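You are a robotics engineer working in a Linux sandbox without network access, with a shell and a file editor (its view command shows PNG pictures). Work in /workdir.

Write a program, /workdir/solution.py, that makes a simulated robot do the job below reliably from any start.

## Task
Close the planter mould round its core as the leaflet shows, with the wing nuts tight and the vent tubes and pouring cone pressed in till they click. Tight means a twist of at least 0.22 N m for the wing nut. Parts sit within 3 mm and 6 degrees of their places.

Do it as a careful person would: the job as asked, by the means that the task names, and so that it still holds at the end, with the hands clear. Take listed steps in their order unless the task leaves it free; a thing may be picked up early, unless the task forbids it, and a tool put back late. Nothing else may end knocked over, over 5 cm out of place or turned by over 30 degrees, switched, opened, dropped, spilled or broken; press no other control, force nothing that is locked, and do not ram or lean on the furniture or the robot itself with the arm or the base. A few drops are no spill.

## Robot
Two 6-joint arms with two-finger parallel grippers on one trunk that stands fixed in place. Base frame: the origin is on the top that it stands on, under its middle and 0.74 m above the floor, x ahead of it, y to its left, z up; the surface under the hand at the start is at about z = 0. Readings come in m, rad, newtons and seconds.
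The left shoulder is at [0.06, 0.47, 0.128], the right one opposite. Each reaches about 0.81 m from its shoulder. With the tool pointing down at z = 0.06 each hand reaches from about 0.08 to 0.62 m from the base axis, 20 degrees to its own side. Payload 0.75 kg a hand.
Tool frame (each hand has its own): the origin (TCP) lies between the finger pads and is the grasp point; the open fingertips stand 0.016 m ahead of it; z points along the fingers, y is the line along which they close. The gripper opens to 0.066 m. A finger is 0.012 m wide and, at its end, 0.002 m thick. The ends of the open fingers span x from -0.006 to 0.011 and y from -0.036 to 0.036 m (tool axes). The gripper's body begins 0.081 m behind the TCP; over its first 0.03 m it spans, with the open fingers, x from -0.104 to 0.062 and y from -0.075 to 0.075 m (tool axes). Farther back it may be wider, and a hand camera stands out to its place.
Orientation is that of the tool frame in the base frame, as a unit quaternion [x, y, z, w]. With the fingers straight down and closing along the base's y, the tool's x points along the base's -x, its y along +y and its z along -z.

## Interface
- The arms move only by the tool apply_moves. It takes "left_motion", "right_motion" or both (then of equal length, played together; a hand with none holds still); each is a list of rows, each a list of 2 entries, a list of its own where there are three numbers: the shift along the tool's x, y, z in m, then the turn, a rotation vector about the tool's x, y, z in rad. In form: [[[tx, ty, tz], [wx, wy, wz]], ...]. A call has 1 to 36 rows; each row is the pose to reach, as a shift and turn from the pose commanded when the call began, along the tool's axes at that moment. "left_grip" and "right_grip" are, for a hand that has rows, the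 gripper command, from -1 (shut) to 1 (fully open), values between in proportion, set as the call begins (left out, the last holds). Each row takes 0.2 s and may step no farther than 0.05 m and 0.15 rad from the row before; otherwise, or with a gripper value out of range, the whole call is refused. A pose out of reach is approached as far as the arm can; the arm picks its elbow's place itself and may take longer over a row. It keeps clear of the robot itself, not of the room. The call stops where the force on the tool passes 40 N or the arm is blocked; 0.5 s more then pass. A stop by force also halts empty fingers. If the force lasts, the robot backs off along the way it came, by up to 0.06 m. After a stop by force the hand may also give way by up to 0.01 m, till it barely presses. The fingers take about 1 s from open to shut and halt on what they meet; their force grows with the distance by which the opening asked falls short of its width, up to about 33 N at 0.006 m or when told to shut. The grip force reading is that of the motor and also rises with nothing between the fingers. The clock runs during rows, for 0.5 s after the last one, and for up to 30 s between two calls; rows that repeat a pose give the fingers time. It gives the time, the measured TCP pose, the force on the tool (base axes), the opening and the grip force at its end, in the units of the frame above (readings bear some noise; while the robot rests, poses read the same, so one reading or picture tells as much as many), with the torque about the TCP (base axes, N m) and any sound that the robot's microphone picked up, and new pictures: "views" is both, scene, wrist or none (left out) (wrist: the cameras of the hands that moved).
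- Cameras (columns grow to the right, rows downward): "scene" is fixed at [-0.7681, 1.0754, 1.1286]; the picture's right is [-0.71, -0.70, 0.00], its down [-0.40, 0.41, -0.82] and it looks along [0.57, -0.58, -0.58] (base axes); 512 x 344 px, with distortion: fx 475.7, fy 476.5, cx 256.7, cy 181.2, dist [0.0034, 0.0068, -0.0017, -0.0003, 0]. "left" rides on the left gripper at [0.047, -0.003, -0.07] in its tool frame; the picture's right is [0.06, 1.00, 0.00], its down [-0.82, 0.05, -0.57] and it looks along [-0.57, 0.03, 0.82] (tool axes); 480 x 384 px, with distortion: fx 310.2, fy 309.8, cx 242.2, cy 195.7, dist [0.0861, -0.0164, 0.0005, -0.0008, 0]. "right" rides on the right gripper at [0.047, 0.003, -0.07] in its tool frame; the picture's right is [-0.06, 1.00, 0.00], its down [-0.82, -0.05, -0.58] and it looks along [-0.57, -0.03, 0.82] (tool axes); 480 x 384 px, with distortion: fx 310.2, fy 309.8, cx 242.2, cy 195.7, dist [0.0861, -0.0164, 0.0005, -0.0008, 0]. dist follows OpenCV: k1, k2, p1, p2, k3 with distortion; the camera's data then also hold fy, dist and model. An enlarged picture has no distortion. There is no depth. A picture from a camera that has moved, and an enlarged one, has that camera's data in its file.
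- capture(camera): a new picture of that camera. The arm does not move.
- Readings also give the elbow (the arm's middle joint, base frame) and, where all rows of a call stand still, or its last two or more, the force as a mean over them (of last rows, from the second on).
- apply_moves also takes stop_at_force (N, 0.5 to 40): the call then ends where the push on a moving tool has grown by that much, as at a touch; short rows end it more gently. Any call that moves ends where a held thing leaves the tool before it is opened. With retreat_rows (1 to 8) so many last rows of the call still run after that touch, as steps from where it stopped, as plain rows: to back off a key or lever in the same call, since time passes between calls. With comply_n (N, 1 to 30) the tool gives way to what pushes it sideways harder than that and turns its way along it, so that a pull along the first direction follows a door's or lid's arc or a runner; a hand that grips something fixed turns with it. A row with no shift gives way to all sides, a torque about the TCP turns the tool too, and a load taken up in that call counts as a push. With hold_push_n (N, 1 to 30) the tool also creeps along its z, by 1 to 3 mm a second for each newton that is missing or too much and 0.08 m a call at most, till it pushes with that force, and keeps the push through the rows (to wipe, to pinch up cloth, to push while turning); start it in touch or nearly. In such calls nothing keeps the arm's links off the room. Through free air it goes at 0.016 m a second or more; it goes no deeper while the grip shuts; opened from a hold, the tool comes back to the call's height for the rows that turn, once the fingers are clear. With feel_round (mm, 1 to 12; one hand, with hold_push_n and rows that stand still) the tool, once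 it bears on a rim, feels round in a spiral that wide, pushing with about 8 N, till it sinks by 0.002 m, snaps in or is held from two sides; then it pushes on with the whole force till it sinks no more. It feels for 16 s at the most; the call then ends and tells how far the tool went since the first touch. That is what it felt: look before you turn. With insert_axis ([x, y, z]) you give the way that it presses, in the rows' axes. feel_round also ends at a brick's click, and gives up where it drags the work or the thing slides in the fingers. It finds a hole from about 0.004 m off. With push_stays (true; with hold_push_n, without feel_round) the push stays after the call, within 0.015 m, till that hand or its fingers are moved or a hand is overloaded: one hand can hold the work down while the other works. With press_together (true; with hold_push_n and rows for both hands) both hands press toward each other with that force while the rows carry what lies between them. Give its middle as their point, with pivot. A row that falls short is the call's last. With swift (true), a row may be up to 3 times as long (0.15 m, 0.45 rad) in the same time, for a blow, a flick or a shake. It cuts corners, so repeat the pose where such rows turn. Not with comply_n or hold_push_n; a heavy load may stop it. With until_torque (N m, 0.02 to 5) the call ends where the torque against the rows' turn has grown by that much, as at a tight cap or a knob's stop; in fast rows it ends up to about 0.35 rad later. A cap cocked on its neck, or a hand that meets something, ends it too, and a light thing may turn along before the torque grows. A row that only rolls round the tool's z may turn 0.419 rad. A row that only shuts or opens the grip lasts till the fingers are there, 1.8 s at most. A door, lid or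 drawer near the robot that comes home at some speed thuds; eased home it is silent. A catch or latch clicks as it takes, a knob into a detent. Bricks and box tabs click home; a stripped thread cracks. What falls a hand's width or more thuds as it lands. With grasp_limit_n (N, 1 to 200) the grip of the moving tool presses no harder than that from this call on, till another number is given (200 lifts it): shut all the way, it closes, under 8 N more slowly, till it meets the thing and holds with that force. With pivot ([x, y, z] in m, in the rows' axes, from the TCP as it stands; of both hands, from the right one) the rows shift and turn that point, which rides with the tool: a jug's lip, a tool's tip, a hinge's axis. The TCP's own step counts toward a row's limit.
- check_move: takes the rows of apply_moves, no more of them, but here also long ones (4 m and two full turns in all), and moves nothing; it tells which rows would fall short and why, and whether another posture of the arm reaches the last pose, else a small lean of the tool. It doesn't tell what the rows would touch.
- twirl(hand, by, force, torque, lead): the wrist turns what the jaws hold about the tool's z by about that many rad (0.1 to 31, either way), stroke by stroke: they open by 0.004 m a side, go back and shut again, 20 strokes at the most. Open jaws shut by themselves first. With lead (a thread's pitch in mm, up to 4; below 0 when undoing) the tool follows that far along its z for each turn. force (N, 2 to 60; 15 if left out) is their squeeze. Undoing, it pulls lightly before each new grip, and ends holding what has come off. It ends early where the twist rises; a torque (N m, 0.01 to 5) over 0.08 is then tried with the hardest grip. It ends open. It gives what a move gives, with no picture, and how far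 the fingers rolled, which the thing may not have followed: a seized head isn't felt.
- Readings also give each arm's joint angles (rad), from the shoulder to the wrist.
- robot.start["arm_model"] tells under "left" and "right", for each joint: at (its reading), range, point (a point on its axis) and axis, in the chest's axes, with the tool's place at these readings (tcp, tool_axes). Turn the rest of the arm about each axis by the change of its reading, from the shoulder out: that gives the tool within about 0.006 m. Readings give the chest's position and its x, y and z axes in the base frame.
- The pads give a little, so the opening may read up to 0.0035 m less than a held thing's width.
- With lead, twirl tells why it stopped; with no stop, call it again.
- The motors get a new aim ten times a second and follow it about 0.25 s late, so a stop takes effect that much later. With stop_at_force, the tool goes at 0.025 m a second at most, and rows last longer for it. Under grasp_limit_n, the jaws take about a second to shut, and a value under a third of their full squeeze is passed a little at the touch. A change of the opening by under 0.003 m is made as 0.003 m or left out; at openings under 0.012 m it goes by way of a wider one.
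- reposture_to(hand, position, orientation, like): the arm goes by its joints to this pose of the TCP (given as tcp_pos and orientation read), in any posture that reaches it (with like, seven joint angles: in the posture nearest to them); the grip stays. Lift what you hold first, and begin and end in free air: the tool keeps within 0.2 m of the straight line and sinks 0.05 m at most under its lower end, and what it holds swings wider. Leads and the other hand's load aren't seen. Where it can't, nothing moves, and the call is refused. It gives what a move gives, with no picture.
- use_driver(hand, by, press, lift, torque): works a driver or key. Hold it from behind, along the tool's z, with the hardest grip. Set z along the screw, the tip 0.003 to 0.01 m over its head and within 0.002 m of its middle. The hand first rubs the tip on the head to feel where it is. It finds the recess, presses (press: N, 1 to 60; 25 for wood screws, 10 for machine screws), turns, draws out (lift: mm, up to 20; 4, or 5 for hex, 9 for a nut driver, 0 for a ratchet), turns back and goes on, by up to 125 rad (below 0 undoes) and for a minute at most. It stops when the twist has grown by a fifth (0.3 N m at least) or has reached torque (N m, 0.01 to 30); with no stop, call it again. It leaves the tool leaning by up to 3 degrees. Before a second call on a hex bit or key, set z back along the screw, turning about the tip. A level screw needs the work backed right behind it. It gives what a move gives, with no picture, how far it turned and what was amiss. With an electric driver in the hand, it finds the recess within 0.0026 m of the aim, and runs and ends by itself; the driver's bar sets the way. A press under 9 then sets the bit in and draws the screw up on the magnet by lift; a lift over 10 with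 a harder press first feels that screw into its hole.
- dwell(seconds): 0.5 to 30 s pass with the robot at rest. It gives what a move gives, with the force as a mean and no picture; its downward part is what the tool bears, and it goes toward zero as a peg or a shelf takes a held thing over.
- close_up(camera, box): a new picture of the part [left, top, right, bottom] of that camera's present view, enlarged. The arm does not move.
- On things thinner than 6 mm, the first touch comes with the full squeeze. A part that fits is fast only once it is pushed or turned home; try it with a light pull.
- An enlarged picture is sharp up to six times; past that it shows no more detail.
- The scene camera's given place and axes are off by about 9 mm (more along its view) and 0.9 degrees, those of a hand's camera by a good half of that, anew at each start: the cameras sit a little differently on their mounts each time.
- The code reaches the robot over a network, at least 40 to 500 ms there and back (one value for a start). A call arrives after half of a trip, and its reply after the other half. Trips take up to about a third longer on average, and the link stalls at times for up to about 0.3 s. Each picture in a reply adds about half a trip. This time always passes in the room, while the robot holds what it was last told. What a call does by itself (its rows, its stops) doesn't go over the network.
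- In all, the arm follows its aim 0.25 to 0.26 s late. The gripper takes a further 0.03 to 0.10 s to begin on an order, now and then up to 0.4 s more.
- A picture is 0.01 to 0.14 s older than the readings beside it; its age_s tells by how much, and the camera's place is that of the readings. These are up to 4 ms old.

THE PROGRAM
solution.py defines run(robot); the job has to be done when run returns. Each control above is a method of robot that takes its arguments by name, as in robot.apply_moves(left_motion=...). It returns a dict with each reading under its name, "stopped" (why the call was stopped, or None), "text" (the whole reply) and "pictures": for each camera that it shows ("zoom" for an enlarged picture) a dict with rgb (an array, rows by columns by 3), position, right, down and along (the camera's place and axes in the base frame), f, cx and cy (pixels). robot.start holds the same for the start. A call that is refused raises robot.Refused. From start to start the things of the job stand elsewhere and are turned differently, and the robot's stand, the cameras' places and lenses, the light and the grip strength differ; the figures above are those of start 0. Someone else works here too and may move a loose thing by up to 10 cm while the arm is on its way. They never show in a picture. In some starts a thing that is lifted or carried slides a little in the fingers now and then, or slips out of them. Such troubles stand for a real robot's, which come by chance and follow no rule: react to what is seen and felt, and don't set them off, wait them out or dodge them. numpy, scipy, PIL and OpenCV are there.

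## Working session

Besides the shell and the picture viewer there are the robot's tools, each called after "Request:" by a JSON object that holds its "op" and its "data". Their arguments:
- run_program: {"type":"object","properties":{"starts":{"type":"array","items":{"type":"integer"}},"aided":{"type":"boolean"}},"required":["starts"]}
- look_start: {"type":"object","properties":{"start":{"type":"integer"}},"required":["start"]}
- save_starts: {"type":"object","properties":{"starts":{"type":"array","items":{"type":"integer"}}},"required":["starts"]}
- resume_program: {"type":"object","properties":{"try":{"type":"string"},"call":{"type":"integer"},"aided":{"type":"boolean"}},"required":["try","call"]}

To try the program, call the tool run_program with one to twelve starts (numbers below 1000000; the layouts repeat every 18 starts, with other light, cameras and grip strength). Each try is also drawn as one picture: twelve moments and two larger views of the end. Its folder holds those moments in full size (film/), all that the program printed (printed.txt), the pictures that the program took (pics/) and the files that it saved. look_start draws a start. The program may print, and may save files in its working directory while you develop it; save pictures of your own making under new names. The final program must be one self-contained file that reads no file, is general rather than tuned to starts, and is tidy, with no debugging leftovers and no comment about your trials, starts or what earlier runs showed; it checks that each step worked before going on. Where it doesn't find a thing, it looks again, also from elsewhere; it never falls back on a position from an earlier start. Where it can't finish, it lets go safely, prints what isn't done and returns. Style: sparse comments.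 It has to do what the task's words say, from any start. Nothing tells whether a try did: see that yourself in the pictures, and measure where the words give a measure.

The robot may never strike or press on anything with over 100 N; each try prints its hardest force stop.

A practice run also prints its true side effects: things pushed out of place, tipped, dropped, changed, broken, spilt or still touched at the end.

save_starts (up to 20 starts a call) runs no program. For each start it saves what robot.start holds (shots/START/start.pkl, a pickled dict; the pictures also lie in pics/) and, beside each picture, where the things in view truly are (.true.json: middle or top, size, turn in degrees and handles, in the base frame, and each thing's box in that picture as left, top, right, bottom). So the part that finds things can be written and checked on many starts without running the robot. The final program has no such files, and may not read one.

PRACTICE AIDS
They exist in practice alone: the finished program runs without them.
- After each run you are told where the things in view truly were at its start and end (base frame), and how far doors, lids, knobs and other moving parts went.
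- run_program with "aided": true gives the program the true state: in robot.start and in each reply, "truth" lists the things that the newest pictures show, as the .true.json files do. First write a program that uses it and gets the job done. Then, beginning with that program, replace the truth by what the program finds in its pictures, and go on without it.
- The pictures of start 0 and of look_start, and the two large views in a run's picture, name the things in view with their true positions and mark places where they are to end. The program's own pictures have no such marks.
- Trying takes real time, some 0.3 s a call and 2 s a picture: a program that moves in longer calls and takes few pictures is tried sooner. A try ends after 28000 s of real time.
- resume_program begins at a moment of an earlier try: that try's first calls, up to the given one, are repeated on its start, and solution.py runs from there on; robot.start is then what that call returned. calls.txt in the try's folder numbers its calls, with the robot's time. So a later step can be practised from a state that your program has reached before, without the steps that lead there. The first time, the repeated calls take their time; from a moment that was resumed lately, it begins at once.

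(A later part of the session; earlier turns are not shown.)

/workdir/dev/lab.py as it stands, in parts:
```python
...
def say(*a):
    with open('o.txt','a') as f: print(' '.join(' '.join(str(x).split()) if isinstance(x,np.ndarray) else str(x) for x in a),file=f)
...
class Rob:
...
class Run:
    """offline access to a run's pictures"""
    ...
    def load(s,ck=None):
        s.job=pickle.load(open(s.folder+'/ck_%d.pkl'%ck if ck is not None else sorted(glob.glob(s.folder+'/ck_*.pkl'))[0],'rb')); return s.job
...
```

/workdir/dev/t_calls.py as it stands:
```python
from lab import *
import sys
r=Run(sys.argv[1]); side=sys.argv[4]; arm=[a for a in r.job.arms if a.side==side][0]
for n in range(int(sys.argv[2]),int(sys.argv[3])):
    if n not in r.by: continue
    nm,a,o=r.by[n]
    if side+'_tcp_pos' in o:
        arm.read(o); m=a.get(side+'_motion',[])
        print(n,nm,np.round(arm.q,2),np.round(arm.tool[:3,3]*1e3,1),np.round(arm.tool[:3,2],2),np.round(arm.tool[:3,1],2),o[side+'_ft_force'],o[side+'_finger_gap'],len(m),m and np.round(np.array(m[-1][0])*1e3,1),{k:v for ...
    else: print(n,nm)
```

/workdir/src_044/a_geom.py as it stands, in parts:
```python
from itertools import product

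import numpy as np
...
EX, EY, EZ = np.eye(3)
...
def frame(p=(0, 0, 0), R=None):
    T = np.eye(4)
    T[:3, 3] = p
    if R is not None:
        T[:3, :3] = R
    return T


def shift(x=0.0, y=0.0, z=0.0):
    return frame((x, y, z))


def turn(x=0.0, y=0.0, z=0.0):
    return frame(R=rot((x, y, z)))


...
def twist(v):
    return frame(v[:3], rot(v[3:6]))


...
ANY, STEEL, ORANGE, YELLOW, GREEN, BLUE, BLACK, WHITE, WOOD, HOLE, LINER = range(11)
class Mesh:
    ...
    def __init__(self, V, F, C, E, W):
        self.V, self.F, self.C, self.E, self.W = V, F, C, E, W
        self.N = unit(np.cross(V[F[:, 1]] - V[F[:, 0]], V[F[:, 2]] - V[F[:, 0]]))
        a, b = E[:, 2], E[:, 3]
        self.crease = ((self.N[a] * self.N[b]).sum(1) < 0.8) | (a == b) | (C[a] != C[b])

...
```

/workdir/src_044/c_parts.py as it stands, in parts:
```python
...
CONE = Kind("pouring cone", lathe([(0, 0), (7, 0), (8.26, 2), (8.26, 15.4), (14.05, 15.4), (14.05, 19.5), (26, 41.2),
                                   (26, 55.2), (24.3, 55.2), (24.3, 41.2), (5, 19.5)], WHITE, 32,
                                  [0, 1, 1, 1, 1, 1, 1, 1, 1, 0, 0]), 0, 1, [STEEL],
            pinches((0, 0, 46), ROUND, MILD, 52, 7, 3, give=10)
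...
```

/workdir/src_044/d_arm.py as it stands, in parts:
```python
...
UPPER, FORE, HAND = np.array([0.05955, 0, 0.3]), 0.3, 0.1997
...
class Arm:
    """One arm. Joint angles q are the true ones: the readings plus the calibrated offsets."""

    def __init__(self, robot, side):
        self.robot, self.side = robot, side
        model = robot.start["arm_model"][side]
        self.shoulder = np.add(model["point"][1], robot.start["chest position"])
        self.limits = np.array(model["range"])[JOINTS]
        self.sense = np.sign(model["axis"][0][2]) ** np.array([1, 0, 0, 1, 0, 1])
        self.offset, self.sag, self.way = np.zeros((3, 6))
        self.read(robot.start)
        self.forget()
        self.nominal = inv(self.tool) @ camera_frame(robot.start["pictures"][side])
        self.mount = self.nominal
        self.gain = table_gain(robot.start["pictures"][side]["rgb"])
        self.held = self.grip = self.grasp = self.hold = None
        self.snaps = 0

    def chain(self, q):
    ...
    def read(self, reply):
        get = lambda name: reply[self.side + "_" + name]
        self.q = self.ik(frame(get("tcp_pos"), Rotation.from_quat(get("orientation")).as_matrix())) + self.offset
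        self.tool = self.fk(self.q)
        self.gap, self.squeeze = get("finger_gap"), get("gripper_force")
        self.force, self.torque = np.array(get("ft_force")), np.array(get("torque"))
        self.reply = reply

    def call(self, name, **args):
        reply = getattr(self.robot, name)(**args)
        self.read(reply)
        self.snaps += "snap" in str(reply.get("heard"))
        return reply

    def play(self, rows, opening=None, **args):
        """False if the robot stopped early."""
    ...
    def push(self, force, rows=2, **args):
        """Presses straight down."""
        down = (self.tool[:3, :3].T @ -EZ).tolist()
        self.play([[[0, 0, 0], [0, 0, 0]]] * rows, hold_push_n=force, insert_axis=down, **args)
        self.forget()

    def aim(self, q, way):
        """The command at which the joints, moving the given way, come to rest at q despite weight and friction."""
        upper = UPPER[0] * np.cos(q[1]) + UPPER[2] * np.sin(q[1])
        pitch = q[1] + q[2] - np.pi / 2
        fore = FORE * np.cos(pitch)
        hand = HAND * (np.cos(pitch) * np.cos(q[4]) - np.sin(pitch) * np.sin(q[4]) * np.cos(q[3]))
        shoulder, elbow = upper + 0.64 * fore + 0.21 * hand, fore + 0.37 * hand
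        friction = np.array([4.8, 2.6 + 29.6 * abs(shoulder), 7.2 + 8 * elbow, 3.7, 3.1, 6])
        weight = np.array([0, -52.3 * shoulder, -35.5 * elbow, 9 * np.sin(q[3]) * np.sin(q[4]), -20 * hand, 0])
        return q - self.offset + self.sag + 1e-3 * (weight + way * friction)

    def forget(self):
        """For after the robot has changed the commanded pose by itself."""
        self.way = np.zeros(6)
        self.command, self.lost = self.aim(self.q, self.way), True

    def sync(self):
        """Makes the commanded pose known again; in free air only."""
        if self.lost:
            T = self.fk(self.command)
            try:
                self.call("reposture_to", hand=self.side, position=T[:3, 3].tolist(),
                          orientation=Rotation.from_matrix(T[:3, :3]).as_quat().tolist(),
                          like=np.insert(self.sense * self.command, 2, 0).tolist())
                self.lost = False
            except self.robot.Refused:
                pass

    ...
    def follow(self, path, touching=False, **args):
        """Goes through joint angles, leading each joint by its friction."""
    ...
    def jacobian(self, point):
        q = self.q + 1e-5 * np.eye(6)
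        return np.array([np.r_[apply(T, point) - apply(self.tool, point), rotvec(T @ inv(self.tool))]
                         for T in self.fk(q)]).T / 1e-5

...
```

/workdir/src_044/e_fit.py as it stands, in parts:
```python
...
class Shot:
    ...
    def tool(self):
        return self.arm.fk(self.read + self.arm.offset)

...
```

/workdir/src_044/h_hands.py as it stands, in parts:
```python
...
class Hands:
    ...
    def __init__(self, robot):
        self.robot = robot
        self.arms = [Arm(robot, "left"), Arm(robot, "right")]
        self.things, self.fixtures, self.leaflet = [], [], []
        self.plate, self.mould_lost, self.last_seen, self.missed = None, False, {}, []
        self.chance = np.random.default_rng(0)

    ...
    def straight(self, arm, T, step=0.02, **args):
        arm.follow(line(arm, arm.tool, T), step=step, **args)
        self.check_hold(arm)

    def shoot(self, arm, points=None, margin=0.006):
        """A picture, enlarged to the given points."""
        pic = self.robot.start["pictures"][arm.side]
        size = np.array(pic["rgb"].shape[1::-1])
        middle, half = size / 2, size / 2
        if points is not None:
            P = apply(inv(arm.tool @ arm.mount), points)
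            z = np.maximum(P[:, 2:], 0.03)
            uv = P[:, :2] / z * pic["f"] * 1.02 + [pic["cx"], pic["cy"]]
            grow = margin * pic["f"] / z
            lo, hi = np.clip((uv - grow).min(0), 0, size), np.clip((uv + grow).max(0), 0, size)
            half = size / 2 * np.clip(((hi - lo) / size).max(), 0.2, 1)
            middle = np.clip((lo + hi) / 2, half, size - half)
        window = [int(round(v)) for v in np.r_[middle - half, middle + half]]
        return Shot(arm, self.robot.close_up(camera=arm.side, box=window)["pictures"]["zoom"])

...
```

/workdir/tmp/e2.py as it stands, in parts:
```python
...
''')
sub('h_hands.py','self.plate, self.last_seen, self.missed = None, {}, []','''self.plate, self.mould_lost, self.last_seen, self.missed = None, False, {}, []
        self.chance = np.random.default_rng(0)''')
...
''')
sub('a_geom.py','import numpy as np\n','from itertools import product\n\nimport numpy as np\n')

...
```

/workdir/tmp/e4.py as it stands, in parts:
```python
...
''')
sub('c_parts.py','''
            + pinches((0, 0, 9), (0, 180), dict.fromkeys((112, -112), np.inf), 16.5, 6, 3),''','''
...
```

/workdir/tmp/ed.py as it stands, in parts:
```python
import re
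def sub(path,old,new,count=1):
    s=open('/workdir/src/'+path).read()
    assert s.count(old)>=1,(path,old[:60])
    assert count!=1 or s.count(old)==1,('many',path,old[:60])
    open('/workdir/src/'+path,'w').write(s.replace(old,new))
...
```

```bash
cd /workdir/dev; for r in "044_start18 876 888 left" "044_start28 810 824 left" "044_start28 810 824 right" "044_start20 790 900 left"; do echo "## $r"; timeout 100 python t_calls.py $r | tail -16 | cut -c1-260; done; python - <<'E'
import pickle
log=pickle.load(open('/workdir/runs/044_start18/log.pkl','rb'))
for n,nm,a,o in log[880:885]:
    print(n,nm,o['text'][:900].replace('\n',' | '))
    print(list(o.keys()))
E
```

```text
## 044_start18 876 888 left
876 apply_moves [-1.14  0.08  1.59 -0.25  1.37 -1.92] [183.7  83.8 197.6] [-0.18 -0.19 -0.96] [-0.73  0.68  0.  ] [-4.2, 8.5, -4.1] 0.0497 3 [-0.4  1.3 -0. ] {} 
877 apply_moves [-1.14  0.08  1.59 -0.25  1.38 -1.92] [184.4  85.4 198.2] [-0.18 -0.19 -0.97] [-0.73  0.69  0.  ] [0.6, 0.4, -5.9] 0.0497 3 [-0.3  1.4 -7.9] {} 
878 apply_moves [-1.14  0.08  1.61 -0.24  1.35 -1.92] [186.   85.1 194.3] [-0.17 -0.2  -0.97] [-0.74  0.68 -0.01] [3.2, -7.6, 3.3] 0.0497 4 [-3.9  2.  11.2] {} 
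879 apply_moves [-1.12  0.07  1.68 -0.29  1.28 -1.84] [186.   86.  180.2] [-0.19 -0.23 -0.95] [-0.71  0.7  -0.03] [-4.4, -6.6, 10.6] 0.0494 2 [0. 0. 0.] {'hold_push_n': 8, 'feel_round': 3} 
880 close_up
881 apply_moves [-1.12  0.06  1.69 -0.29  1.26 -1.84] [185.8  86.5 179.9] [-0.19 -0.24 -0.95] [-0.72  0.7  -0.04] [-5.9, -4.8, 19.8] 0.0494 5 [0. 0. 0.] {'hold_push_n': 16} 
882 apply_moves [-1.12  0.06  1.7  -0.3   1.25 -1.83] [185.1  85.8 179.1] [-0.19 -0.25 -0.95] [-0.71  0.7  -0.04] [-5.0, -2.6, 25.2] 0.0494 5 [0. 0. 0.] {'hold_push_n': 20} snap
883 apply_moves [-1.1   0.08  1.72 -0.28  1.23 -1.84] [196.6  89.4 165.7] [-0.17 -0.23 -0.96] [-0.73  0.68 -0.04] [-2.2, -6.5, 11.7] 0.0656 2 [0. 0. 0.] {'left_grip': 1.0} 
884 apply_moves [-1.03  0.06  1.63 -0.23  1.38 -1.84] [222.  113.4 194.6] [-0.15 -0.18 -0.97] [-0.75  0.66 -0.  ] [-0.9, -0.4, -5.4] 0.066 5 [-13.4  -5.3 -52.5] {} pop
885 close_up
886 reposture_to [-1.03  0.05  1.62 -0.26  1.38 -1.85] [217.6 107.4 204.8] [-0.17 -0.21 -0.96] [-0.76  0.66 -0.01] [-0.3, 0.5, -6.4] 0.066 0 [] {} 
887 apply_moves [ 0.24 -0.49  1.89  0.01  1.51 -0.01] [305.4 532.4 278.7] [ 0.23  0.06 -0.97] [-0.25  0.97  0.  ] [6.4, -0.1, 4.7] 0.066 15 [-331.4  230.6 -167.6] {} 
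## 044_start28 810 824 left
810 apply_moves [ 0.26 -0.5   1.91 -0.    1.5   0.  ] [303.3 533.9 275.5] [ 0.23  0.06 -0.97] [-0.25  0.97 -0.  ] [2.1, -0.4, -0.1] 0.0274 0 [] {} 
811 apply_moves [ 0.26 -0.5   1.91 -0.    1.5   0.  ] [303.3 533.9 275.5] [ 0.23  0.06 -0.97] [-0.25  0.97 -0.  ] [1.7, 0.1, 0.3] 0.0274 0 [] {} 
812 apply_moves [ 0.26 -0.5   1.91 -0.    1.5   0.  ] [303.2 534.  275.5] [ 0.23  0.06 -0.97] [-0.25  0.97 -0.  ] [2.2, 0.2, 0.6] 0.0274 0 [] {} 
813 apply_moves [ 0.26 -0.5   1.91 -0.    1.5   0.  ] [303.2 534.  275.5] [ 0.23  0.06 -0.97] [-0.25  0.97 -0.  ] [0.8, -0.5, 0.0] 0.0274 0 [] {'hold_push_n': 8, 'feel_round': 3} 
814 close_up
815 apply_moves [ 0.26 -0.5   1.91 -0.    1.5   0.  ] [303.2 534.  275.6] [ 0.23  0.06 -0.97] [-0.25  0.97 -0.  ] [1.2, -0.3, -0.2] 0.0274 0 [] {'hold_push_n': 16} 
816 apply_moves [ 0.26 -0.5   1.91 -0.    1.5   0.  ] [303.2 534.  275.6] [ 0.23  0.06 -0.97] [-0.25  0.97 -0.  ] [0.5, 0.0, 0.4] 0.0274 0 [] {'hold_push_n': 20} 
817 apply_moves [ 0.26 -0.5   1.9  -0.    1.5   0.  ] [303.2 534.1 275.6] [ 0.23  0.06 -0.97] [-0.25  0.97 -0.  ] [0.1, 0.0, -0.2] 0.0274 0 [] {'hold_push_n': 24} 
818 apply_moves [ 0.26 -0.5   1.9  -0.    1.5   0.  ] [303.2 534.1 275.6] [ 0.23  0.06 -0.97] [-0.25  0.97 -0.  ] [0.5, -0.9, 0.0] 0.0274 0 [] {'right_grip': 1.0} 
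819 apply_moves [ 0.26 -0.5   1.9  -0.    1.5   0.  ] [303.2 534.1 275.6] [ 0.23  0.06 -0.97] [-0.25  0.97 -0.  ] [1.0, 0.3, -0.2] 0.0274 0 [] {} pop, pop
820 reposture_to [ 0.26 -0.5   1.9  -0.    1.5   0.  ] [303.2 534.1 275.6] [ 0.23  0.06 -0.97] [-0.25  0.97 -0.  ] [0.5, 0.2, 0.3] 0.0274 0 [] {} 
821 apply_moves [ 0.26 -0.5   1.9  -0.    1.5   0.  ] [303.3 534.2 275.7] [ 0.23  0.06 -0.97] [-0.25  0.97 -0.  ] [0.7, 0.0, -0.1] 0.0274 0 [] {} 
822 apply_moves [ 0.26 -0.5   1.91 -0.    1.5   0.  ] [303.3 534.2 275.7] [ 0.23  0.06 -0.97] [-0.25  0.97 -0.  ] [0.0, -0.3, -0.6] 0.0274 0 [] {} 
823 apply_moves [-1.    0.31  1.13 -0.    1.7  -0.11] [299.4  93.3 233.3] [-0. -0. -1.] [ 0.78  0.62 -0.  ] [-6.2, 9.4, -4.9] 0.0659 14 [ 149.1 -425.1   17.1] {'left_grip': 1.0} 
## 044_start28 810 824 right
810 apply_moves [ 1.27  0.6   0.88 -0.3   1.22 -2.51] [294.3  87.8 195.1] [ 0.39  0.32 -0.86] [ 0.62 -0.78 -0.  ] [-0.6, -2.9, -0.4] 0.0503 3 [-6.7 -0.   5.2] {} 
811 apply_moves [ 1.27  0.6   0.87 -0.31  1.22 -2.5 ] [296.3  87.9 197.2] [ 0.4   0.32 -0.86] [ 0.62 -0.79 -0.  ] [-3.6, -12.2, -4.1] 0.0503 1 [ 7.   0.5 -5.4] {} 
812 apply_moves [ 1.27  0.59  0.9  -0.31  1.19 -2.49] [295.5  88.1 195. ] [ 0.4   0.33 -0.85] [ 0.62 -0.79 -0.01] [6.9, 18.5, 3.9] 0.0503 5 [-1.   1.4 -4.9] {} 
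813 apply_moves [ 1.27  0.56  1.02 -0.33  1.08 -2.45] [294.6  88.3 180.2] [ 0.41  0.36 -0.84] [ 0.62 -0.78 -0.03] [-2.4, -6.3, -1.9] 0.05 2 [0. 0. 0.] {'hold_push_n': 8, 'feel_round': 3} 
814 close_up
815 apply_moves [ 1.27  0.54  1.08 -0.36  1.01 -2.43] [296.   89.5 178.9] [ 0.43  0.39 -0.82] [ 0.63 -0.77 -0.04] [0.2, 2.0, 14.3] 0.05 5 [0. 0. 0.] {'hold_push_n': 16} 
816 apply_moves [ 1.27  0.52  1.11 -0.37  0.96 -2.42] [296.7  89.7 178.6] [ 0.44  0.41 -0.8 ] [ 0.63 -0.77 -0.05] [-1.8, -2.2, 19.3] 0.05 5 [0. 0. 0.] {'hold_push_n': 20} 
817 apply_moves [ 1.27  0.51  1.14 -0.39  0.93 -2.4 ] [298.   89.5 177.9] [ 0.45  0.42 -0.79] [ 0.64 -0.77 -0.05] [-2.6, -1.8, 25.5] 0.0492 5 [0. 0. 0.] {'hold_push_n': 24} 
818 apply_moves [ 1.27  0.54  1.16 -0.38  0.91 -2.4 ] [293.6  91.6 155.8] [ 0.43  0.41 -0.81] [ 0.64 -0.77 -0.05] [-0.7, -0.3, 10.9] 0.0659 2 [0. 0. 0.] {'right_grip': 1.0} 
819 apply_moves [ 1.3   0.46  1.25 -0.37  0.97 -2.37] [272.3  67.1 159.5] [ 0.41  0.36 -0.84] [ 0.63 -0.78 -0.03] [4.2, 10.7, 2.1] 0.0659 5 [-14.5  -3.6 -43.2] {} pop, pop
820 reposture_to [ 1.3   0.43  1.25 -0.38  0.97 -2.39] [272.6  65.  180.3] [ 0.42  0.38 -0.82] [ 0.64 -0.77 -0.03] [0.7, 2.6, -2.8] 0.0659 0 [] {} 
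821 apply_moves [ 0.35 -0.15  1.57 -0.13  1.37 -0.96] [ 425.3 -362.6  290.7] [ 0.36 -0.   -0.93] [-0.9   0.25 -0.35] [6.8, 2.9, 3.7] 0.0659 26 [ -78.2  413.6 -187.2] {} 
822 apply_moves [-0.25 -0.51  1.9   0.    1.5   0.  ] [ 303.7 -530.7  278.1] [ 0.24 -0.06 -0.97] [0.25 0.97 0.  ] [5.2, -0.2, 3.1] 0.0659 12 [185.3  79.8 -30.3] {} 
823 apply_moves [-0.25 -0.51  1.91  0.    1.5   0.  ] [ 302.9 -530.8  277.3] [ 0.24 -0.06 -0.97] [0.25 0.97 0.  ] [5.0, 0.0, 3.3] 0.0659 0 [] {'left_grip': 1.0} 
## 044_start20 790 900 left
877 apply_moves [ 0.26 -0.51  1.9  -0.01  1.51  0.01] [302.6 532.3 278.5] [ 0.23  0.05 -0.97] [-0.24  0.97 -0.  ] [1.5, -0.1, 0.8] 0.0273 0 [] {} 
878 apply_moves [ 0.26 -0.51  1.9  -0.01  1.51  0.01] [302.6 532.3 278.5] [ 0.23  0.05 -0.97] [-0.24  0.97 -0.  ] [2.2, -0.5, 1.3] 0.0273 0 [] {} 
879 close_up
880 apply_moves [ 0.26 -0.51  1.9  -0.01  1.51  0.02] [302.5 532.4 278.5] [ 0.23  0.05 -0.97] [-0.24  0.97 -0.  ] [1.3, -0.5, 0.6] 0.0273 0 [] {} 
881 apply_moves [ 0.26 -0.51  1.9  -0.01  1.51  0.02] [302.5 532.4 278.5] [ 0.23  0.05 -0.97] [-0.24  0.97 -0.  ] [1.2, -0.2, 0.0] 0.0273 0 [] {} 
882 apply_moves [ 0.26 -0.51  1.9  -0.01  1.51  0.02] [302.5 532.4 278.5] [ 0.23  0.05 -0.97] [-0.24  0.97 -0.  ] [1.4, 0.1, 0.1] 0.0273 0 [] {} 
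883 apply_moves [ 0.26 -0.51  1.9  -0.01  1.51  0.02] [302.5 532.4 278.5] [ 0.23  0.05 -0.97] [-0.24  0.97 -0.  ] [2.0, 0.1, -0.1] 0.0273 0 [] {} 
884 apply_moves [ 0.26 -0.51  1.9  -0.01  1.51  0.02] [302.5 532.4 278.5] [ 0.23  0.05 -0.97] [-0.24  0.97 -0.  ] [0.4, -0.4, 0.6] 0.0273 0 [] {} 
885 apply_moves [ 0.26 -0.51  1.9  -0.01  1.51  0.02] [302.5 532.4 278.5] [ 0.23  0.05 -0.97] [-0.24  0.97 -0.  ] [1.4, 0.1, 1.1] 0.0273 0 [] {} 
886 apply_moves [ 0.26 -0.51  1.9  -0.01  1.51  0.02] [302.4 532.4 278.6] [ 0.23  0.05 -0.97] [-0.24  0.97 -0.  ] [1.3, -0.7, -0.6] 0.0273 0 [] {'hold_push_n': 8, 'feel_round': 3} snap
887 close_up
888 apply_moves [ 0.26 -0.51  1.9  -0.01  1.51  0.02] [302.4 532.4 278.6] [ 0.23  0.05 -0.97] [-0.24  0.97 -0.  ] [1.0, 0.4, 0.5] 0.0273 0 [] {'right_grip': 1.0} 
889 apply_moves [ 0.26 -0.51  1.9  -0.01  1.51  0.02] [302.4 532.4 278.6] [ 0.23  0.05 -0.97] [-0.24  0.97 -0.  ] [0.3, -1.2, 0.1] 0.0273 0 [] {} 
890 close_up
891 reposture_to [ 0.26 -0.51  1.9  -0.01  1.51  0.02] [302.3 532.4 278.6] [ 0.23  0.05 -0.97] [-0.24  0.97 -0.  ] [1.5, 0.1, 0.2] 0.0273 0 [] {} 
892 apply_moves [ 0.26 -0.51  1.9  -0.01  1.5   0.02] [302.3 532.4 278.7] [ 0.24  0.06 -0.97] [-0.24  0.97 -0.  ] [0.8, 0.7, -0.3] 0.0273 0 [] {} 
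881 apply_moves time_s: 1786.2 | left_tcp_pos: [0.1853, 0.092, 0.1798] | left_orientation: [-0.363, 0.92, -0.069, -0.129] | left_ft_force: [-5.9, -4.8, 19.8] | left_mean force: [-5.17, -5.42, 17.54] | left_torque: [0.25, 0.32, -0.03] | left_finger_gap: 0.0494 | left_gripper_force: 33.0 | left_joint angles: [1.117, 0.056, 0.0, 1.695, 0.281, 1.281, 1.803] | left_elbow: [0.0928, 0.402, 0.424] | right_tcp_pos: [0.3072, -0.5398, 0.2778] | right_orientation: [0.106, 0.985, -0.057, 0.127] | right_ft_force: [0.2, -0.4, 0.2] | right_mean force: [0.17, -0.08, 0.03] | right_torque: [-0.02, 0.02, -0.03] | right_finger_gap: 0.0283 | right_gripper_force: 0.1 | right_joint angles: [-0.208, -0.501, 0.0, 1.904, -0.087, 1.475, 0.002] | right_elbow: [-0.03, -0.4512, 0.42] | left joints allow a turn about the tool's z of: [4.712, -1.222] | chest position: [0.0001, 0.0, 0.1282] | chest axes: [[1.0, 0.0, 0.0001], [0.0, 1.0, 0.0], [-0.0001, 0.0, 1.0]]
['stopped', 'text', 'time_s', 'left_tcp_pos', 'left_orientation', 'left_ft_force', 'left_mean force', 'left_torque', 'left_finger_gap', 'left_gripper_force', 'left_joint angles', 'left_elbow', 'right_tcp_pos', 'right_orientation', 'right_ft_force', 'right_mean force', 'right_torque', 'right_finger_gap', 'right_gripper_force', 'right_joint angles', 'right_elbow', "left joints allow a turn about the tool's z of", 'chest position', 'chest axes', 'cams']
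882 apply_moves time_s: 1787.8 | left_tcp_pos: [0.1846, 0.0913, 0.1789] | left_orientation: [-0.361, 0.92, -0.073, -0.131] | left_ft_force: [-5.0, -2.6, 25.2] | left_mean force: [-5.6, -4.44, 23.18] | left_torque: [0.27, 0.42, -0.15] | left_finger_gap: 0.0494 | left_gripper_force: 33.1 | left_joint angles: [1.117, 0.054, 0.0, 1.702, 0.286, 1.271, 1.796] | left_elbow: [0.0928, 0.402, 0.424] | right_tcp_pos: [0.3072, -0.5398, 0.2778] | right_orientation: [0.106, 0.985, -0.057, 0.127] | right_ft_force: [0.3, 0.1, 0.3] | right_mean force: [0.01, 0.04, -0.14] | right_torque: [0.03, 0.02, 0.02] | right_finger_gap: 0.0283 | right_gripper_force: 0.1 | right_joint angles: [-0.208, -0.501, 0.0, 1.904, -0.087, 1.475, 0.002] | right_elbow: [-0.03, -0.4512, 0.42] | left joints allow a turn about the tool's z of: [4.712, -1.222] | chest position: [0.0001, 0.0, 0.1282] | chest axes: [[1.0, 0.0, 0.0002], [0.0, 1.0, 0.0001], [-0.0002, -0.0001, 1.0]] | heard: snap
['stopped', 'text', 'time_s', 'left_tcp_pos', 'left_orientation', 'left_ft_force', 'left_mean force', 'left_torque', 'left_finger_gap', 'left_gripper_force', 'left_joint angles', 'left_elbow', 'right_tcp_pos', 'right_orientation', 'right_ft_force', 'right_mean force', 'right_torque', 'right_finger_gap', 'right_gripper_force', 'right_joint angles', 'right_elbow', "left joints allow a turn about the tool's z of", 'chest position', 'chest axes', 'heard', 'cams']
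883 apply_moves time_s: 1789.2 | left_tcp_pos: [0.196, 0.0949, 0.1657] | left_orientation: [-0.374, 0.917, -0.066, -0.12] | left_ft_force: [-2.2, -6.5, 11.7] | left_mean force: [-2.35, -5.04, 12.62] | left_torque: [0.38, 0.22, 0.08] | left_finger_gap: 0.0656 | left_gripper_force: 0.2 | left_joint angles: [1.098, 0.072, 0.0, 1.717, 0.265, 1.248, 1.801] | left_elbow: [0.0971, 0.3978, 0.423] | right_tcp_pos: [0.3072, -0.5398, 0.2778] | right_orientation: [0.106, 0.985, -0.057, 0.127] | right_ft_force: [0.9, 0.4, -1.2] | right_mean force: [0.18, 0.18, 0.03] | right_torque: [-0.01, 0.0, 0.02] | right_finger_gap: 0.0283 | right_gripper_force: 0.0 | right_joint angles: [-0.208, -0.501, 0.0, 1.904, -0.087, 1.475, 0.002] | right_elbow: [-0.03, -0.4512, 0.42] | left joints allow a turn about the tool's z of: [4.712, -1.222] | chest position: [0.0001, 0.0, 0.1282] | chest axes: [[1.0, 0.0, 0.0001], [0.0, 1.0, 0.0001], [-0.0001, -0.0001, 1.0]]
['stopped', 'text', 'time_s', 'left_tcp_pos', 'left_orientation', 'left_ft_force', 'left_mean force', 'left_torque', 'left_finger_gap', 'left_gripper_force', 'left_joint angles', 'left_elbow', 'right_tcp_pos', 'right_orientation', 'right_ft_force', 'right_mean force', 'right_torque', 'right_finger_gap', 'right_gripper_force', 'right_joint angles', 'right_elbow', "left joints allow a turn about the tool's z of", 'chest position', 'chest axes', 'cams']
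884 apply_moves time_s: 1790.9 | left_tcp_pos: [0.2213, 0.119, 0.1948] | left_orientation: [-0.391, 0.914, -0.04, -0.101] | left_ft_force: [-0.9, -0.4, -5.4] | left_torque: [-0.13, 0.04, -0.07] | left_finger_gap: 0.066 | left_gripper_force: 0.1 | left_joint angles: [1.031, 0.054, 0.0, 1.632, 0.215, 1.405, 1.81] | left_elbow: [0.099, 0.4051, 0.4241] | right_tcp_pos: [0.3072, -0.5398, 0.2778] | right_orientation: [0.106, 0.985, -0.057, 0.127] | right_ft_force: [0.3, 0.8, 0.9] | right_torque: [0.0, 0.01, -0.02] | right_finger_gap: 0.0283 | right_gripper_force: 0.1 | right_joint angles: [-0.208, -0.501, 0.0, 1.904, -0.087, 1.475, 0.002] | right_elbow: [-0.03, -0.4512, 0.42] | left joints allow a turn about the tool's z of: [4.712, -1.222] | chest position: [0.0001, 0.0, 0.1282] | chest axes: [[1.0, 0.0, 0.0], [0.0, 1.0, 0.0], [0.0, 0.0, 1.0]] | heard: pop
['stopped', 'text', 'time_s', 'left_tcp_pos', 'left_orientation', 'left_ft_force', 'left_torque', 'left_finger_gap', 'left_gripper_force', 'left_joint angles', 'left_elbow', 'right_tcp_pos', 'right_orientation', 'right_ft_force', 'right_torque', 'right_finger_gap', 'right_gripper_force', 'right_joint angles', 'right_elbow', "left joints allow a turn about the tool's z of", 'chest position', 'chest axes', 'heard', 'cams']
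885 close_up 1.11 times; it has an f, cx and cy of its own
['stopped', 'text', '1.11 times; it has an f, cx and cy of its own', 'truth', 'cams']
```

```bash
cd /workdir/dev; cat > t_stiff.py <<'E'
from lab import *
import sys
rows=[]
for f in sorted(glob.glob('/workdir/runs/044_*')):
    r=Run(os.path.basename(f))
    for arm in r.job.arms:
        s=arm.side; cmd=None
        for n,nm,a,o in r.log:
            if nm=='reposture_to' and a['hand']==s: cmd=frame(a['position'],Rotation.from_quat(a['orientation']).as_matrix())
            elif nm=='apply_moves' and s+'_motion' in a:
                if 'hold_push_n' in a or o['stopped'] or 'out of reach' in o['text']: cmd=None
                elif cmd is not None: m=a[s+'_motion'][-1]; cmd=cmd@twist(np.r_[m[0],m[1]])
            else: continue
            if cmd is None: continue
            arm.read(o); qc=arm.ik(cmd); q=arm.q
            if abs(qc+arm.offset-q).max()>0.15: continue
            J=arm.jacobian(np.zeros(3)); W=np.r_[arm.force,arm.torque]
            off=arm.offset.copy(); qr=q-off
            arm.q=qr; arm.tool=arm.fk(qr); Jr=arm.jacobian(np.zeros(3))
            arm.sag=np.zeros(6)
            rows.append(dict(run=f[-2:],s=s,n=n,q=q,d=qc-qr,tau=Jr.T@W,g=arm.aim(q,0)-q+off,J=J,W=W))
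pickle.dump(rows,open('/workdir/tmp/stiff.pkl','wb'))
d,tau,g=(np.array([x[k] for x in rows]) for k in ('d','tau','g'))
print(len(d))
for j in range(6):
    A=np.c_[tau[:,j],g[:,j],np.ones(len(d))]
    w=np.ones(len(d))
    for _ in range(5):
        c=np.linalg.lstsq(A*w[:,None],d[:,j]*w,rcond=None)[0]; e=d[:,j]-A@c; w=1/np.sqrt(1+(e/0.003)**2)
    print(j,c,'1/K mrad/Nm %.2f'%(c[0]*1e3),'res mrad %.1f p95 %.1f'%(1e3*1.48*np.median(abs(e)),1e3*np.percentile(abs(e),95)),'raw %.1f'%(1e3*(d[:,j]-g[:,j]).std()),'tau range',np.percentile(tau[:,j],[1,99]))
E
timeout 500 python t_stiff.py
```

```text
7207
0 [-0.0042  0.      0.0012] 1/K mrad/Nm -4.18 res mrad 4.5 p95 9.8 raw 5.2 tau range [-1.7456  1.8085]
1 [-0.005   0.6307 -0.0048] 1/K mrad/Nm -4.95 res mrad 8.6 p95 21.4 raw 11.2 tau range [-3.708  3.348]
2 [-0.0028  1.4376  0.0063] 1/K mrad/Nm -2.76 res mrad 6.1 p95 14.4 raw 9.7 tau range [-4.4716  4.5617]
3 [-0.0034  0.9372  0.0001] 1/K mrad/Nm -3.36 res mrad 3.7 p95 8.3 raw 4.2 tau range [-0.7371  0.7002]
4 [ 0.0002  0.4807 -0.0009] 1/K mrad/Nm 0.24 res mrad 4.8 p95 10.9 raw 5.6 tau range [-4.0443  3.6101]
5 [-0.0582  0.     -0.    ] 1/K mrad/Nm -58.24 res mrad 5.1 p95 10.6 raw 8.1 tau range [-0.1823  0.1673]
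```

```bash
cd /workdir; cat > dev/p_relax.py <<'E'
import sys; sys.path.insert(0,'/workdir/dev')
from lab import *
@guarded
def run(robot,box):
    job=Job(Rob(robot)); box.append(job)
    job.fixtures=[]
    for arm,(x,y) in ((job.arms[0],(0.45,0.30)),(job.arms[1],(0.42,-0.15))):
        for lean in (0,25):
          for mode in ('sync','push'):
            T=shift(x,y,0.06)@DOWN@turn(y=lean*DEG)
            arm.sync(); arm.follow([arm.ik(shift(z=0.15)@T),arm.ik(T)],opening=0.0)
            job.straight(arm,shift(z=-0.04)@T,0.01,touching=True)
            st=lambda tag: say(tag,np.round(arm.tool[:3,3]/MM,1),arm.force,'t=%.1f'%job.robot.time)
            st('%s %d %s at'%(arm.side,lean,mode))
            arm.push(8,5); st('8')
            arm.push(22,5); st('22')
            if mode=='sync': arm.sync()
            else: arm.push(1,8)
            st('relaxed')
            job.straight(arm,shift(z=0.02)@arm.tool,0.01); st('up 20')
        arm.sync(); arm.follow([arm.ik(shift(z=0.15)@T)])
E
cp dev/p_relax.py solution.py; cat start0/pics/000_scene.true.json 2>/dev/null | head -c 300; ls start0/pics
```

```text
000_left.json
000_left.png
000_right.json
000_right.png
000_scene.json
000_scene.png
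```

View /workdir/start0/pics/000_scene.png

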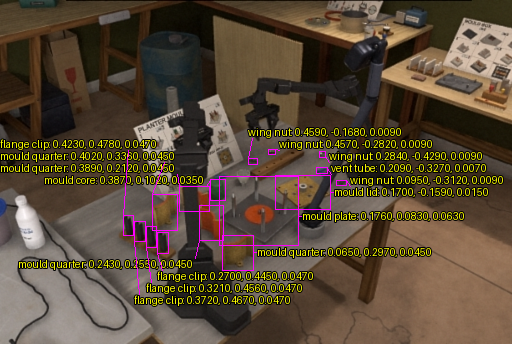

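View /workdir/runs/044_start18/top.png

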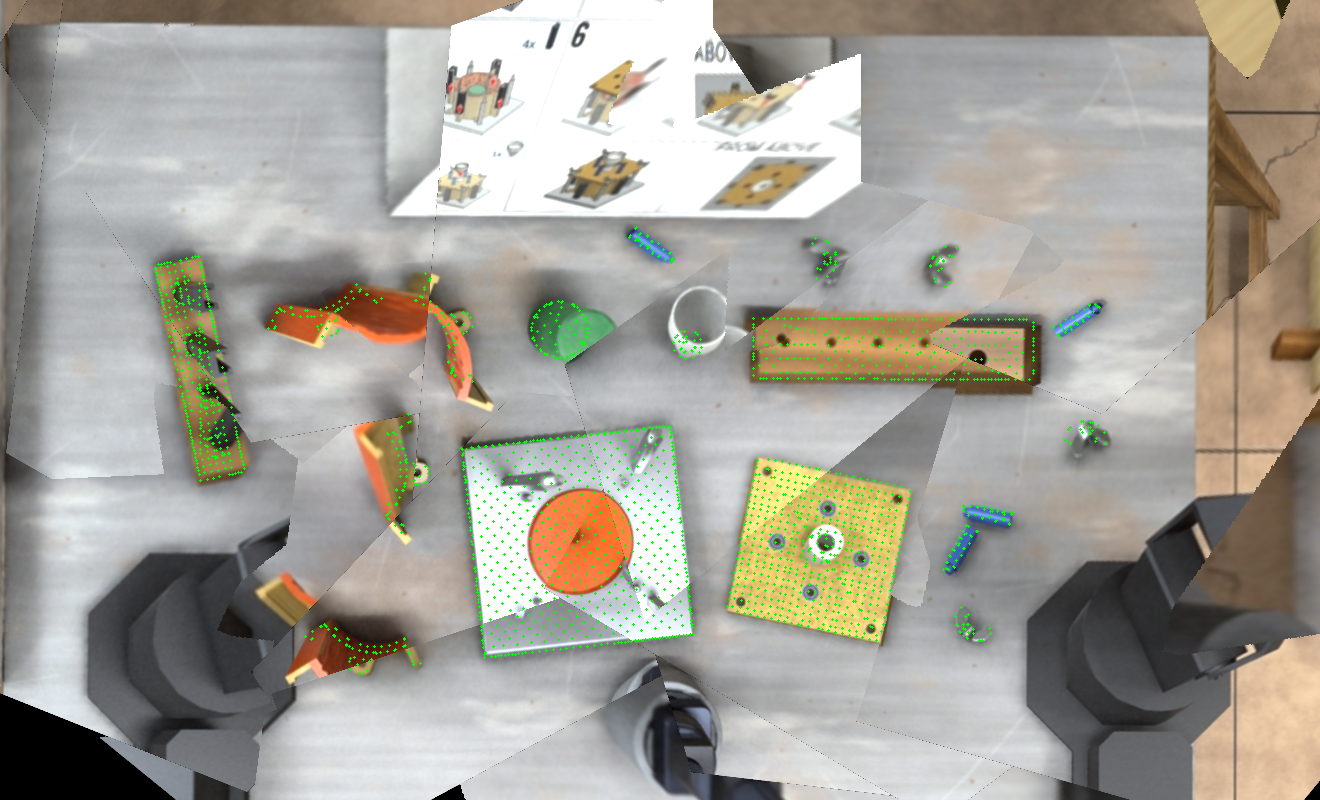

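```bash
cd /workdir; sed -i 's/(0.45,0.30)/(0.53,0.38)/; s/(0.42,-0.15)/(0.30,-0.22)/' dev/p_relax.py; cp dev/p_relax.py solution.py
```

```text
(no output)
```

Request:
{"op": "run_program", "data": {"starts": [0], "aided": true}}

```text
start 0: the program ran to its end; ended at 117 s after 56 calls; force stops 0; side effects: none; picture: runs/045_start0/film.png
truly, at the start (base frame, m): mould plate middle [0.176, 0.083, 0.063], turned 97.0 degrees; mould core middle [0.387, 0.102, 0.035], turned -165.0 degrees; mould quarter middle [0.243, 0.255, 0.045], turned -94.0 degrees; flange clip middle [0.27, 0.445, 0.047], turned 102.0 degrees; mould quarter middle [0.389, 0.212, 0.045], turned -67.0 degrees; flange clip middle [0.321, 0.456, 0.047], turned 102.0 degrees; mould quarter middle [0.065, 0.297, 0.045], turned 167.0 degrees; flange clip middle [0.372, 0.467, 0.047], turned 102.0 degrees; mould quarter middle [0.402, 0.336, 0.045], turned -165.0 degrees; flange clip middle [0.423, 0.478, 0.047], turned 102.0 degrees; mould lid middle [0.17, -0.159, 0.015], turned -101.0 degrees; wing nut middle [0.457, -0.282, 0.009], turned -13.0 degrees; vent tube middle [0.209, -0.327, 0.007], turned 79.0 degrees; wing nut middle [0.284, -0.429, 0.009], turned -66.0 degrees; wing nut middle [0.459, -0.168, 0.009], turned -155.0 degrees; wing nut middle [0.095, -0.312, 0.009], turned 49.0 degrees
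truly, at the end (base frame, m): mould plate middle [0.176, 0.083, 0.063], turned 97.0 degrees; mould core middle [0.387, 0.102, 0.035], turned -165.0 degrees; mould quarter middle [0.243, 0.255, 0.045], turned -94.0 degrees; flange clip middle [0.27, 0.445, 0.047], turned 102.0 degrees; mould quarter middle [0.389, 0.212, 0.045], turned -67.0 degrees; flange clip middle [0.321, 0.456, 0.047], turned 102.0 degrees; mould quarter middle [0.065, 0.297, 0.045], turned 167.0 degrees; flange clip middle [0.372, 0.467, 0.047], turned 102.0 degrees; mould quarter middle [0.402, 0.336, 0.045], turned -165.0 degrees; flange clip middle [0.423, 0.478, 0.047], turned 102.0 degrees; mould lid middle [0.17, -0.159, 0.015], turned -101.0 degrees; wing nut middle [0.457, -0.282, 0.009], turned -13.0 degrees; vent tube middle [0.209, -0.327, 0.007], turned 79.0 degrees; wing nut middle [0.284, -0.429, 0.009], turned -66.0 degrees; wing nut middle [0.459, -0.168, 0.009], turned -155.0 degrees; vent tube middle [0.172, -0.299, 0.007], turned -30.0 degrees
```

```bash
cd /workdir; cat runs/045_start0/o.txt
```

```text
left 0 sync at [531. 380.1 19. ] [ 0.9 -1. 4.1] t=6.8
8 [530.7 380.2 16. ] [ 0.2 0.1 14.7] t=8.7
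22 [530.6 380.2 16. ] [-4.7 1.2 25.8] t=10.7
relaxed [530.7 380.2 16.1] [ 3.3 -0.6 0.8] t=11.9
up 20 [530.6 380.5 36.7] [-1.9 -0.1 -5.9] t=13.8
left 0 push at [530.2 380.4 19. ] [ 1.5 -0.9 2.8] t=18.8
8 [530.4 380.3 16.3] [ 0.4 0.3 14.3] t=20.7
22 [530.3 380.3 16.3] [-5.2 0.7 25.7] t=22.6
relaxed [527.9 380.7 16.4] [-3. -0.1 3.6] t=25.1
up 20 [526.9 381.1 30.8] [-0.9 0.2 -5.8] t=27.0
   [15 apply_moves]  left hand out of reach, approached as far as the arm can: row 6 (row 6: joint 5 at its end (1 is at the shoulder); short by 0.029 m and 0.07 rad)
left 25 sync at [526. 383.4 17.5] [-1.8 -0.7 8.3] t=36.1
8 [526. 383.4 17.4] [ 5.8 -1.4 11.9] t=38.0
22 [526. 383.5 17.4] [ 1.3 -0.5 25.1] t=39.9
relaxed [526. 383.6 17.6] [-1.4 0.7 -1.3] t=41.1
up 20 [525.4 383.9 39. ] [-1.4 0.5 -5.8] t=43.0
   [21 apply_moves]  left hand out of reach, approached as far as the arm can: row 4 (row 4: joint 5 at its end (1 is at the shoulder); short by 0.011 m and 0.0 rad)
left 25 push at [532.8 375.9 28.1] [ 2.9 -0.2 3.6] t=49.4
8 [532.8 376.1 17.6] [11.7 -1.1 13. ] t=51.3
22 [532.7 376.1 17.6] [ 4.5 -0.3 24.1] t=53.3
relaxed [531.6 376.3 17.7] [-9.4 1.9 2.6] t=55.8
up 20 [529.5 376.8 29.3] [-0.7 -0.3 -5.9] t=57.7
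   [28 apply_moves]  left hand out of reach, approached as far as the arm can: row 4 (row 4: joint 5 at its end (1 is at the shoulder); short by 0.017 m and 0.0 rad)
right 0 sync at [ 300.1 -220.2 19.9] [0.8 0.7 3.4] t=66.9
8 [ 300.1 -220.2 15.3] [-0.8 -0.3 13.2] t=68.9
22 [ 300. -220.2 15.2] [-3.5 -3.3 23.9] t=70.8
relaxed [ 300.1 -220.3 15.4] [-0.5 0.1 -1.5] t=72.0
up 20 [ 300.2 -220.3 35.9] [-0.3 -0.3 -5.6] t=73.9
right 0 push at [ 300. -220.3 19.6] [0.9 1.6 3.2] t=79.2
8 [ 299.6 -220.7 15.3] [-1.2 0.5 12.2] t=81.2
22 [ 299.5 -220.6 15.2] [-3.1 -3.4 23.6] t=83.1
relaxed [ 297.9 -222.6 15.6] [-1.6 -1.3 2.3] t=85.6
up 20 [ 297.1 -222.9 33. ] [-1. -0.9 -6.1] t=87.5
right 25 sync at [ 299.7 -221.1 20.6] [2.1 1.1 3.1] t=93.8
8 [ 299.8 -221.1 9.7] [ 0.8 0. 15.7] t=95.8
22 [ 299.8 -221.3 9.5] [ 2. -1.9 25.7] t=97.7
relaxed [ 299.8 -221.4 9.6] [ 5. 3.1 -1.3] t=98.9
up 20 [ 299.4 -221.8 30.6] [-0.2 -0.7 -6. ] t=100.6
right 25 push at [ 299.3 -220.4 20.5] [1.4 1.3 3.5] t=105.8
8 [ 299.6 -220.7 9.8] [ 2.6 -1.4 15.5] t=107.7
22 [ 299.5 -220.8 9.6] [ 0.4 -3.6 24.3] t=109.7
relaxed [ 297.9 -220.8 9.9] [0.9 0.9 1.7] t=112.2
up 20 [ 296.3 -222.2 26.6] [-0.9 -0.9 -5.8] t=113.8
calls 56 sim 117 wall 55 in calls 55 cpu 4
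```

```bash
cd /workdir; cat runs/04[0-4]_*/o.txt | grep -o "\[[0-9]* [a-z_]*\].*heard: .*" | sed -E 's/\[[0-9]+ ([a-z_]+)\].*heard: /\1 /' | cut -c1-50 | sort | uniq -c | sort -rn; for d in runs/044_*; do echo $d $(grep -c "heard.*snap" $d/o.txt) $(awk '/^== step/{s=$4 $5} /heard/{printf "%s:%s ", s, $NF}' $d/o.txt); done; sed -n 135,140p src/g_find.py; cat dev/t_flip.py | head -40
```

```text
     75 apply_moves snap
      7 apply_moves pop
      5 apply_moves snap | stopped in row 2 (right hand): 
      3 apply_moves thud
      3 apply_moves snap | stopped in row 2 (left hand): i
      1 apply_moves thud, thud, thud
      1 apply_moves pop, pop
runs/044_start18 5 venttube:snap venttube:snap venttube:snap venttube:snap pouringcone:snap pouringcone:pop
runs/044_start20 5 venttube:snap venttube:snap venttube:snap venttube:snap pouringcone:one
runs/044_start24 5 venttube:snap venttube:snap venttube:one venttube:snap pouringcone:snap
runs/044_start25 0
runs/044_start28 5 venttube:snap venttube:one venttube:snap venttube:snap pouringcone:pop pouringcone:snap
runs/044_start30 5 venttube:snap venttube:snap venttube:snap venttube:snap pouringcone:snap pouringcone:pop
runs/044_start31 5 venttube:snap venttube:snap venttube:snap venttube:snap pouringcone:snap pouringcone:pop
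runs/044_start32 2 venttube:snap venttube:snap
runs/044_start35 5 venttube:snap venttube:snap venttube:one venttube:snap pouringcone:one
runs/044_start39 5 venttube:snap venttube:snap venttube:snap venttube:snap pouringcone:snap pouringcone:pop
runs/044_start40 4 venttube:snap venttube:snap venttube:snap venttube:snap
runs/044_start45 1 venttube:snap
            if vote < 0.1 or len(good) >= count and vote < 0.7 * min(f.vote for f in good[:count]):
                break
            near = vacant & (norm(self.ground - peak, axis=2) < 0.006 + 0.2 * max(kind.size))
            vacant &= norm(self.ground - peak, axis=2) > 0.004 + 0.5 * np.sort(kind.size)[1]
            guesses = [(s[near].max(), flat(*self.ground[near][s[near].argmax()], yaw, self.floor) @ rest)
                       for rest, (yaws, scores) in zip(rests, ballots) for yaw, s in zip(yaws, scores)]
from lab import *
import sys
FLIP=shift(z=.049)@turn(x=np.pi)
for f in sorted(glob.glob('/workdir/tmp/col/*.pkl')):
    name=os.path.basename(f)[:-4]; r=Run(name,10); held=False
    for d in pickle.load(open(f,'rb')):
        if d['kind'] is not TUBE: continue
        shot=r.shot(d['n']); around=[(k.mesh,T) for k,T in zip(d['kinds'],d['around'])]
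        if d['what']=='locate':
            held=False
            if d['support']<.4: continue
            out=[]
            for P in [d['pose']]+[d['pose']@shift(z=s)@FLIP for s in (0,.007,-.007)]:
                a=Search.fit(TUBE,P,shot,around,3*MM,120); a=Search.fit(TUBE,a.pose,shot,around,1.5*MM,240); out.append('%.2f/%d'%(a.support,a.seen))
            view=unit(apply(d['pose'],TUBE.centre)-shot.camera()[:3,3])@d['pose'][:3,2]
            print(name[-2:],d['n'],'L %.2f'%view,*out,'<<<' if max(out[1:])>out[0] else '')
        elif not held:
            held=True; tool=shot.tool(); out=['%.2f'%d['firm']]
            for s in (0,.007,-.007):
                a=Fit(TUBE.mesh,tool@d['grasp']@shift(z=s)@FLIP,[shot],tool,(2,.6,2,1,1.5,1),2*MM,around); out.append('%.2f'%a.support)
            print('            H',*out,'<<<' if max(out[1:])>out[0] else '')
```

```bash
cd /workdir/tmp; cat > e45.py <<'E'
from ed import *
# --- arm: sounds, relieving a push, elbow
sub('d_arm.py','''    def __init__(self, robot, side):
        self.robot, self.side = robot, side
''','''    def __init__(self, robot, side, sounds):
        self.robot, self.side, self.sounds = robot, side, sounds
''')
sub('d_arm.py','''        self.held = self.grip = self.grasp = self.hold = None
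        self.snaps = 0
''','''        self.held = self.grip = self.taken = self.grasp = self.hold = None
''')
sub('d_arm.py','''    def call(self, name, **args):
        reply = getattr(self.robot, name)(**args)
        self.read(reply)
        self.snaps += "snap" in str(reply.get("heard"))
        return reply
''','''    def call(self, name, **args):
        reply = getattr(self.robot, name)(**args)
        self.sounds += re.findall(r"\\w+", str(reply.get("heard", "")))
        if name != "close_up":
            self.read(reply)
        return reply
''')
sub('a_geom.py','from itertools import product\n','import re\nfrom itertools import product\n')
sub('d_arm.py','''        """Presses straight down."""
        down = (self.tool[:3, :3].T @ -EZ).tolist()
        self.play([[[0, 0, 0], [0, 0, 0]]] * rows, hold_push_n=force, insert_axis=down, **args)
        self.forget()
''','''        """Presses straight down and eases off again, or the soft arm would spring forward once the fingers open."""
        down = (self.tool[:3, :3].T @ -EZ).tolist()
        self.play([[[0, 0, 0], [0, 0, 0]]] * rows, hold_push_n=force, insert_axis=down, **args)
        self.forget()
        self.sync()
''')
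sub('d_arm.py','''        """Makes the commanded pose known again; in free air only."""
''','''        """Makes the commanded pose known again, by asking for the posture that the arm is in."""
''')
sub('d_arm.py','''        upper = UPPER[0] * np.cos(q[1]) + UPPER[2] * np.sin(q[1])
''','''        q = q + max(0, 0.39 - q[2]) * np.array([0, -0.5, 1, 0, -0.5, 0])     # a straight elbow could flip over
        upper = UPPER[0] * np.cos(q[1]) + UPPER[2] * np.sin(q[1])
''')
sub('h_hands.py','''        self.robot = robot
        self.arms = [Arm(robot, "left"), Arm(robot, "right")]
''','''        self.robot, self.sounds = robot, []
        self.arms = [Arm(robot, side, self.sounds) for side in ("left", "right")]
''')
sub('h_hands.py','self.robot.close_up(camera=arm.side, box=window)','arm.call("close_up", camera=arm.side, box=window)')

# --- cone colours
sub('c_parts.py','''                                   (26, 55.2), (24.3, 55.2), (24.3, 41.2), (5, 19.5)], WHITE, 32,
                                  [0, 1, 1, 1, 1, 1, 1, 1, 1, 0, 0]), 0, 1, [STEEL],''','''                                   (26, 55.2), (24.3, 55.2), (24.3, 41.2), (5, 19.5)], [WHITE] * 7 + [STEEL] * 3, 32,
                                  [0, 1, 1, 1, 1, 1, 1, 1, 0.5, 0, 0]), 0, 1, [STEEL],''')
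E
python e45.py; grep -n "snaps" ../src/*.py; grep -n "flips" ../src/*.py
```

```text
../src/k_build.py:193:            if arm.snaps == self.snaps[arm]:
../src/k_build.py:201:            if any(a.snaps > self.snaps[a] for a in self.arms):
../src/k_build.py:220:            if self.check_seat(arm, thing) > 0.0008 and not any(a.snaps > self.snaps[a] for a in self.arms):
../src/k_build.py:290:            self.snaps = {a: a.snaps for a in self.arms}
../src/c_parts.py:138:        self.flips = [UPRIGHT]
../src/c_parts.py:150:        pose = max((pose @ flip for flip in self.flips), key=lambda T: T[:3, 2] @ like[:3, 2])
../src/c_parts.py:163:        up = max(((pose @ flip)[:3, :3] @ rest[2, :3] for rest in self.rests + self.fallen for flip in self.flips),
../src/c_parts.py:211:CLIP.flips.append(shift(z=0.084) @ turn(x=np.pi))
../src/j_carry.py:171:                for pose in thing.pose @ np.array(kind.flips):
```

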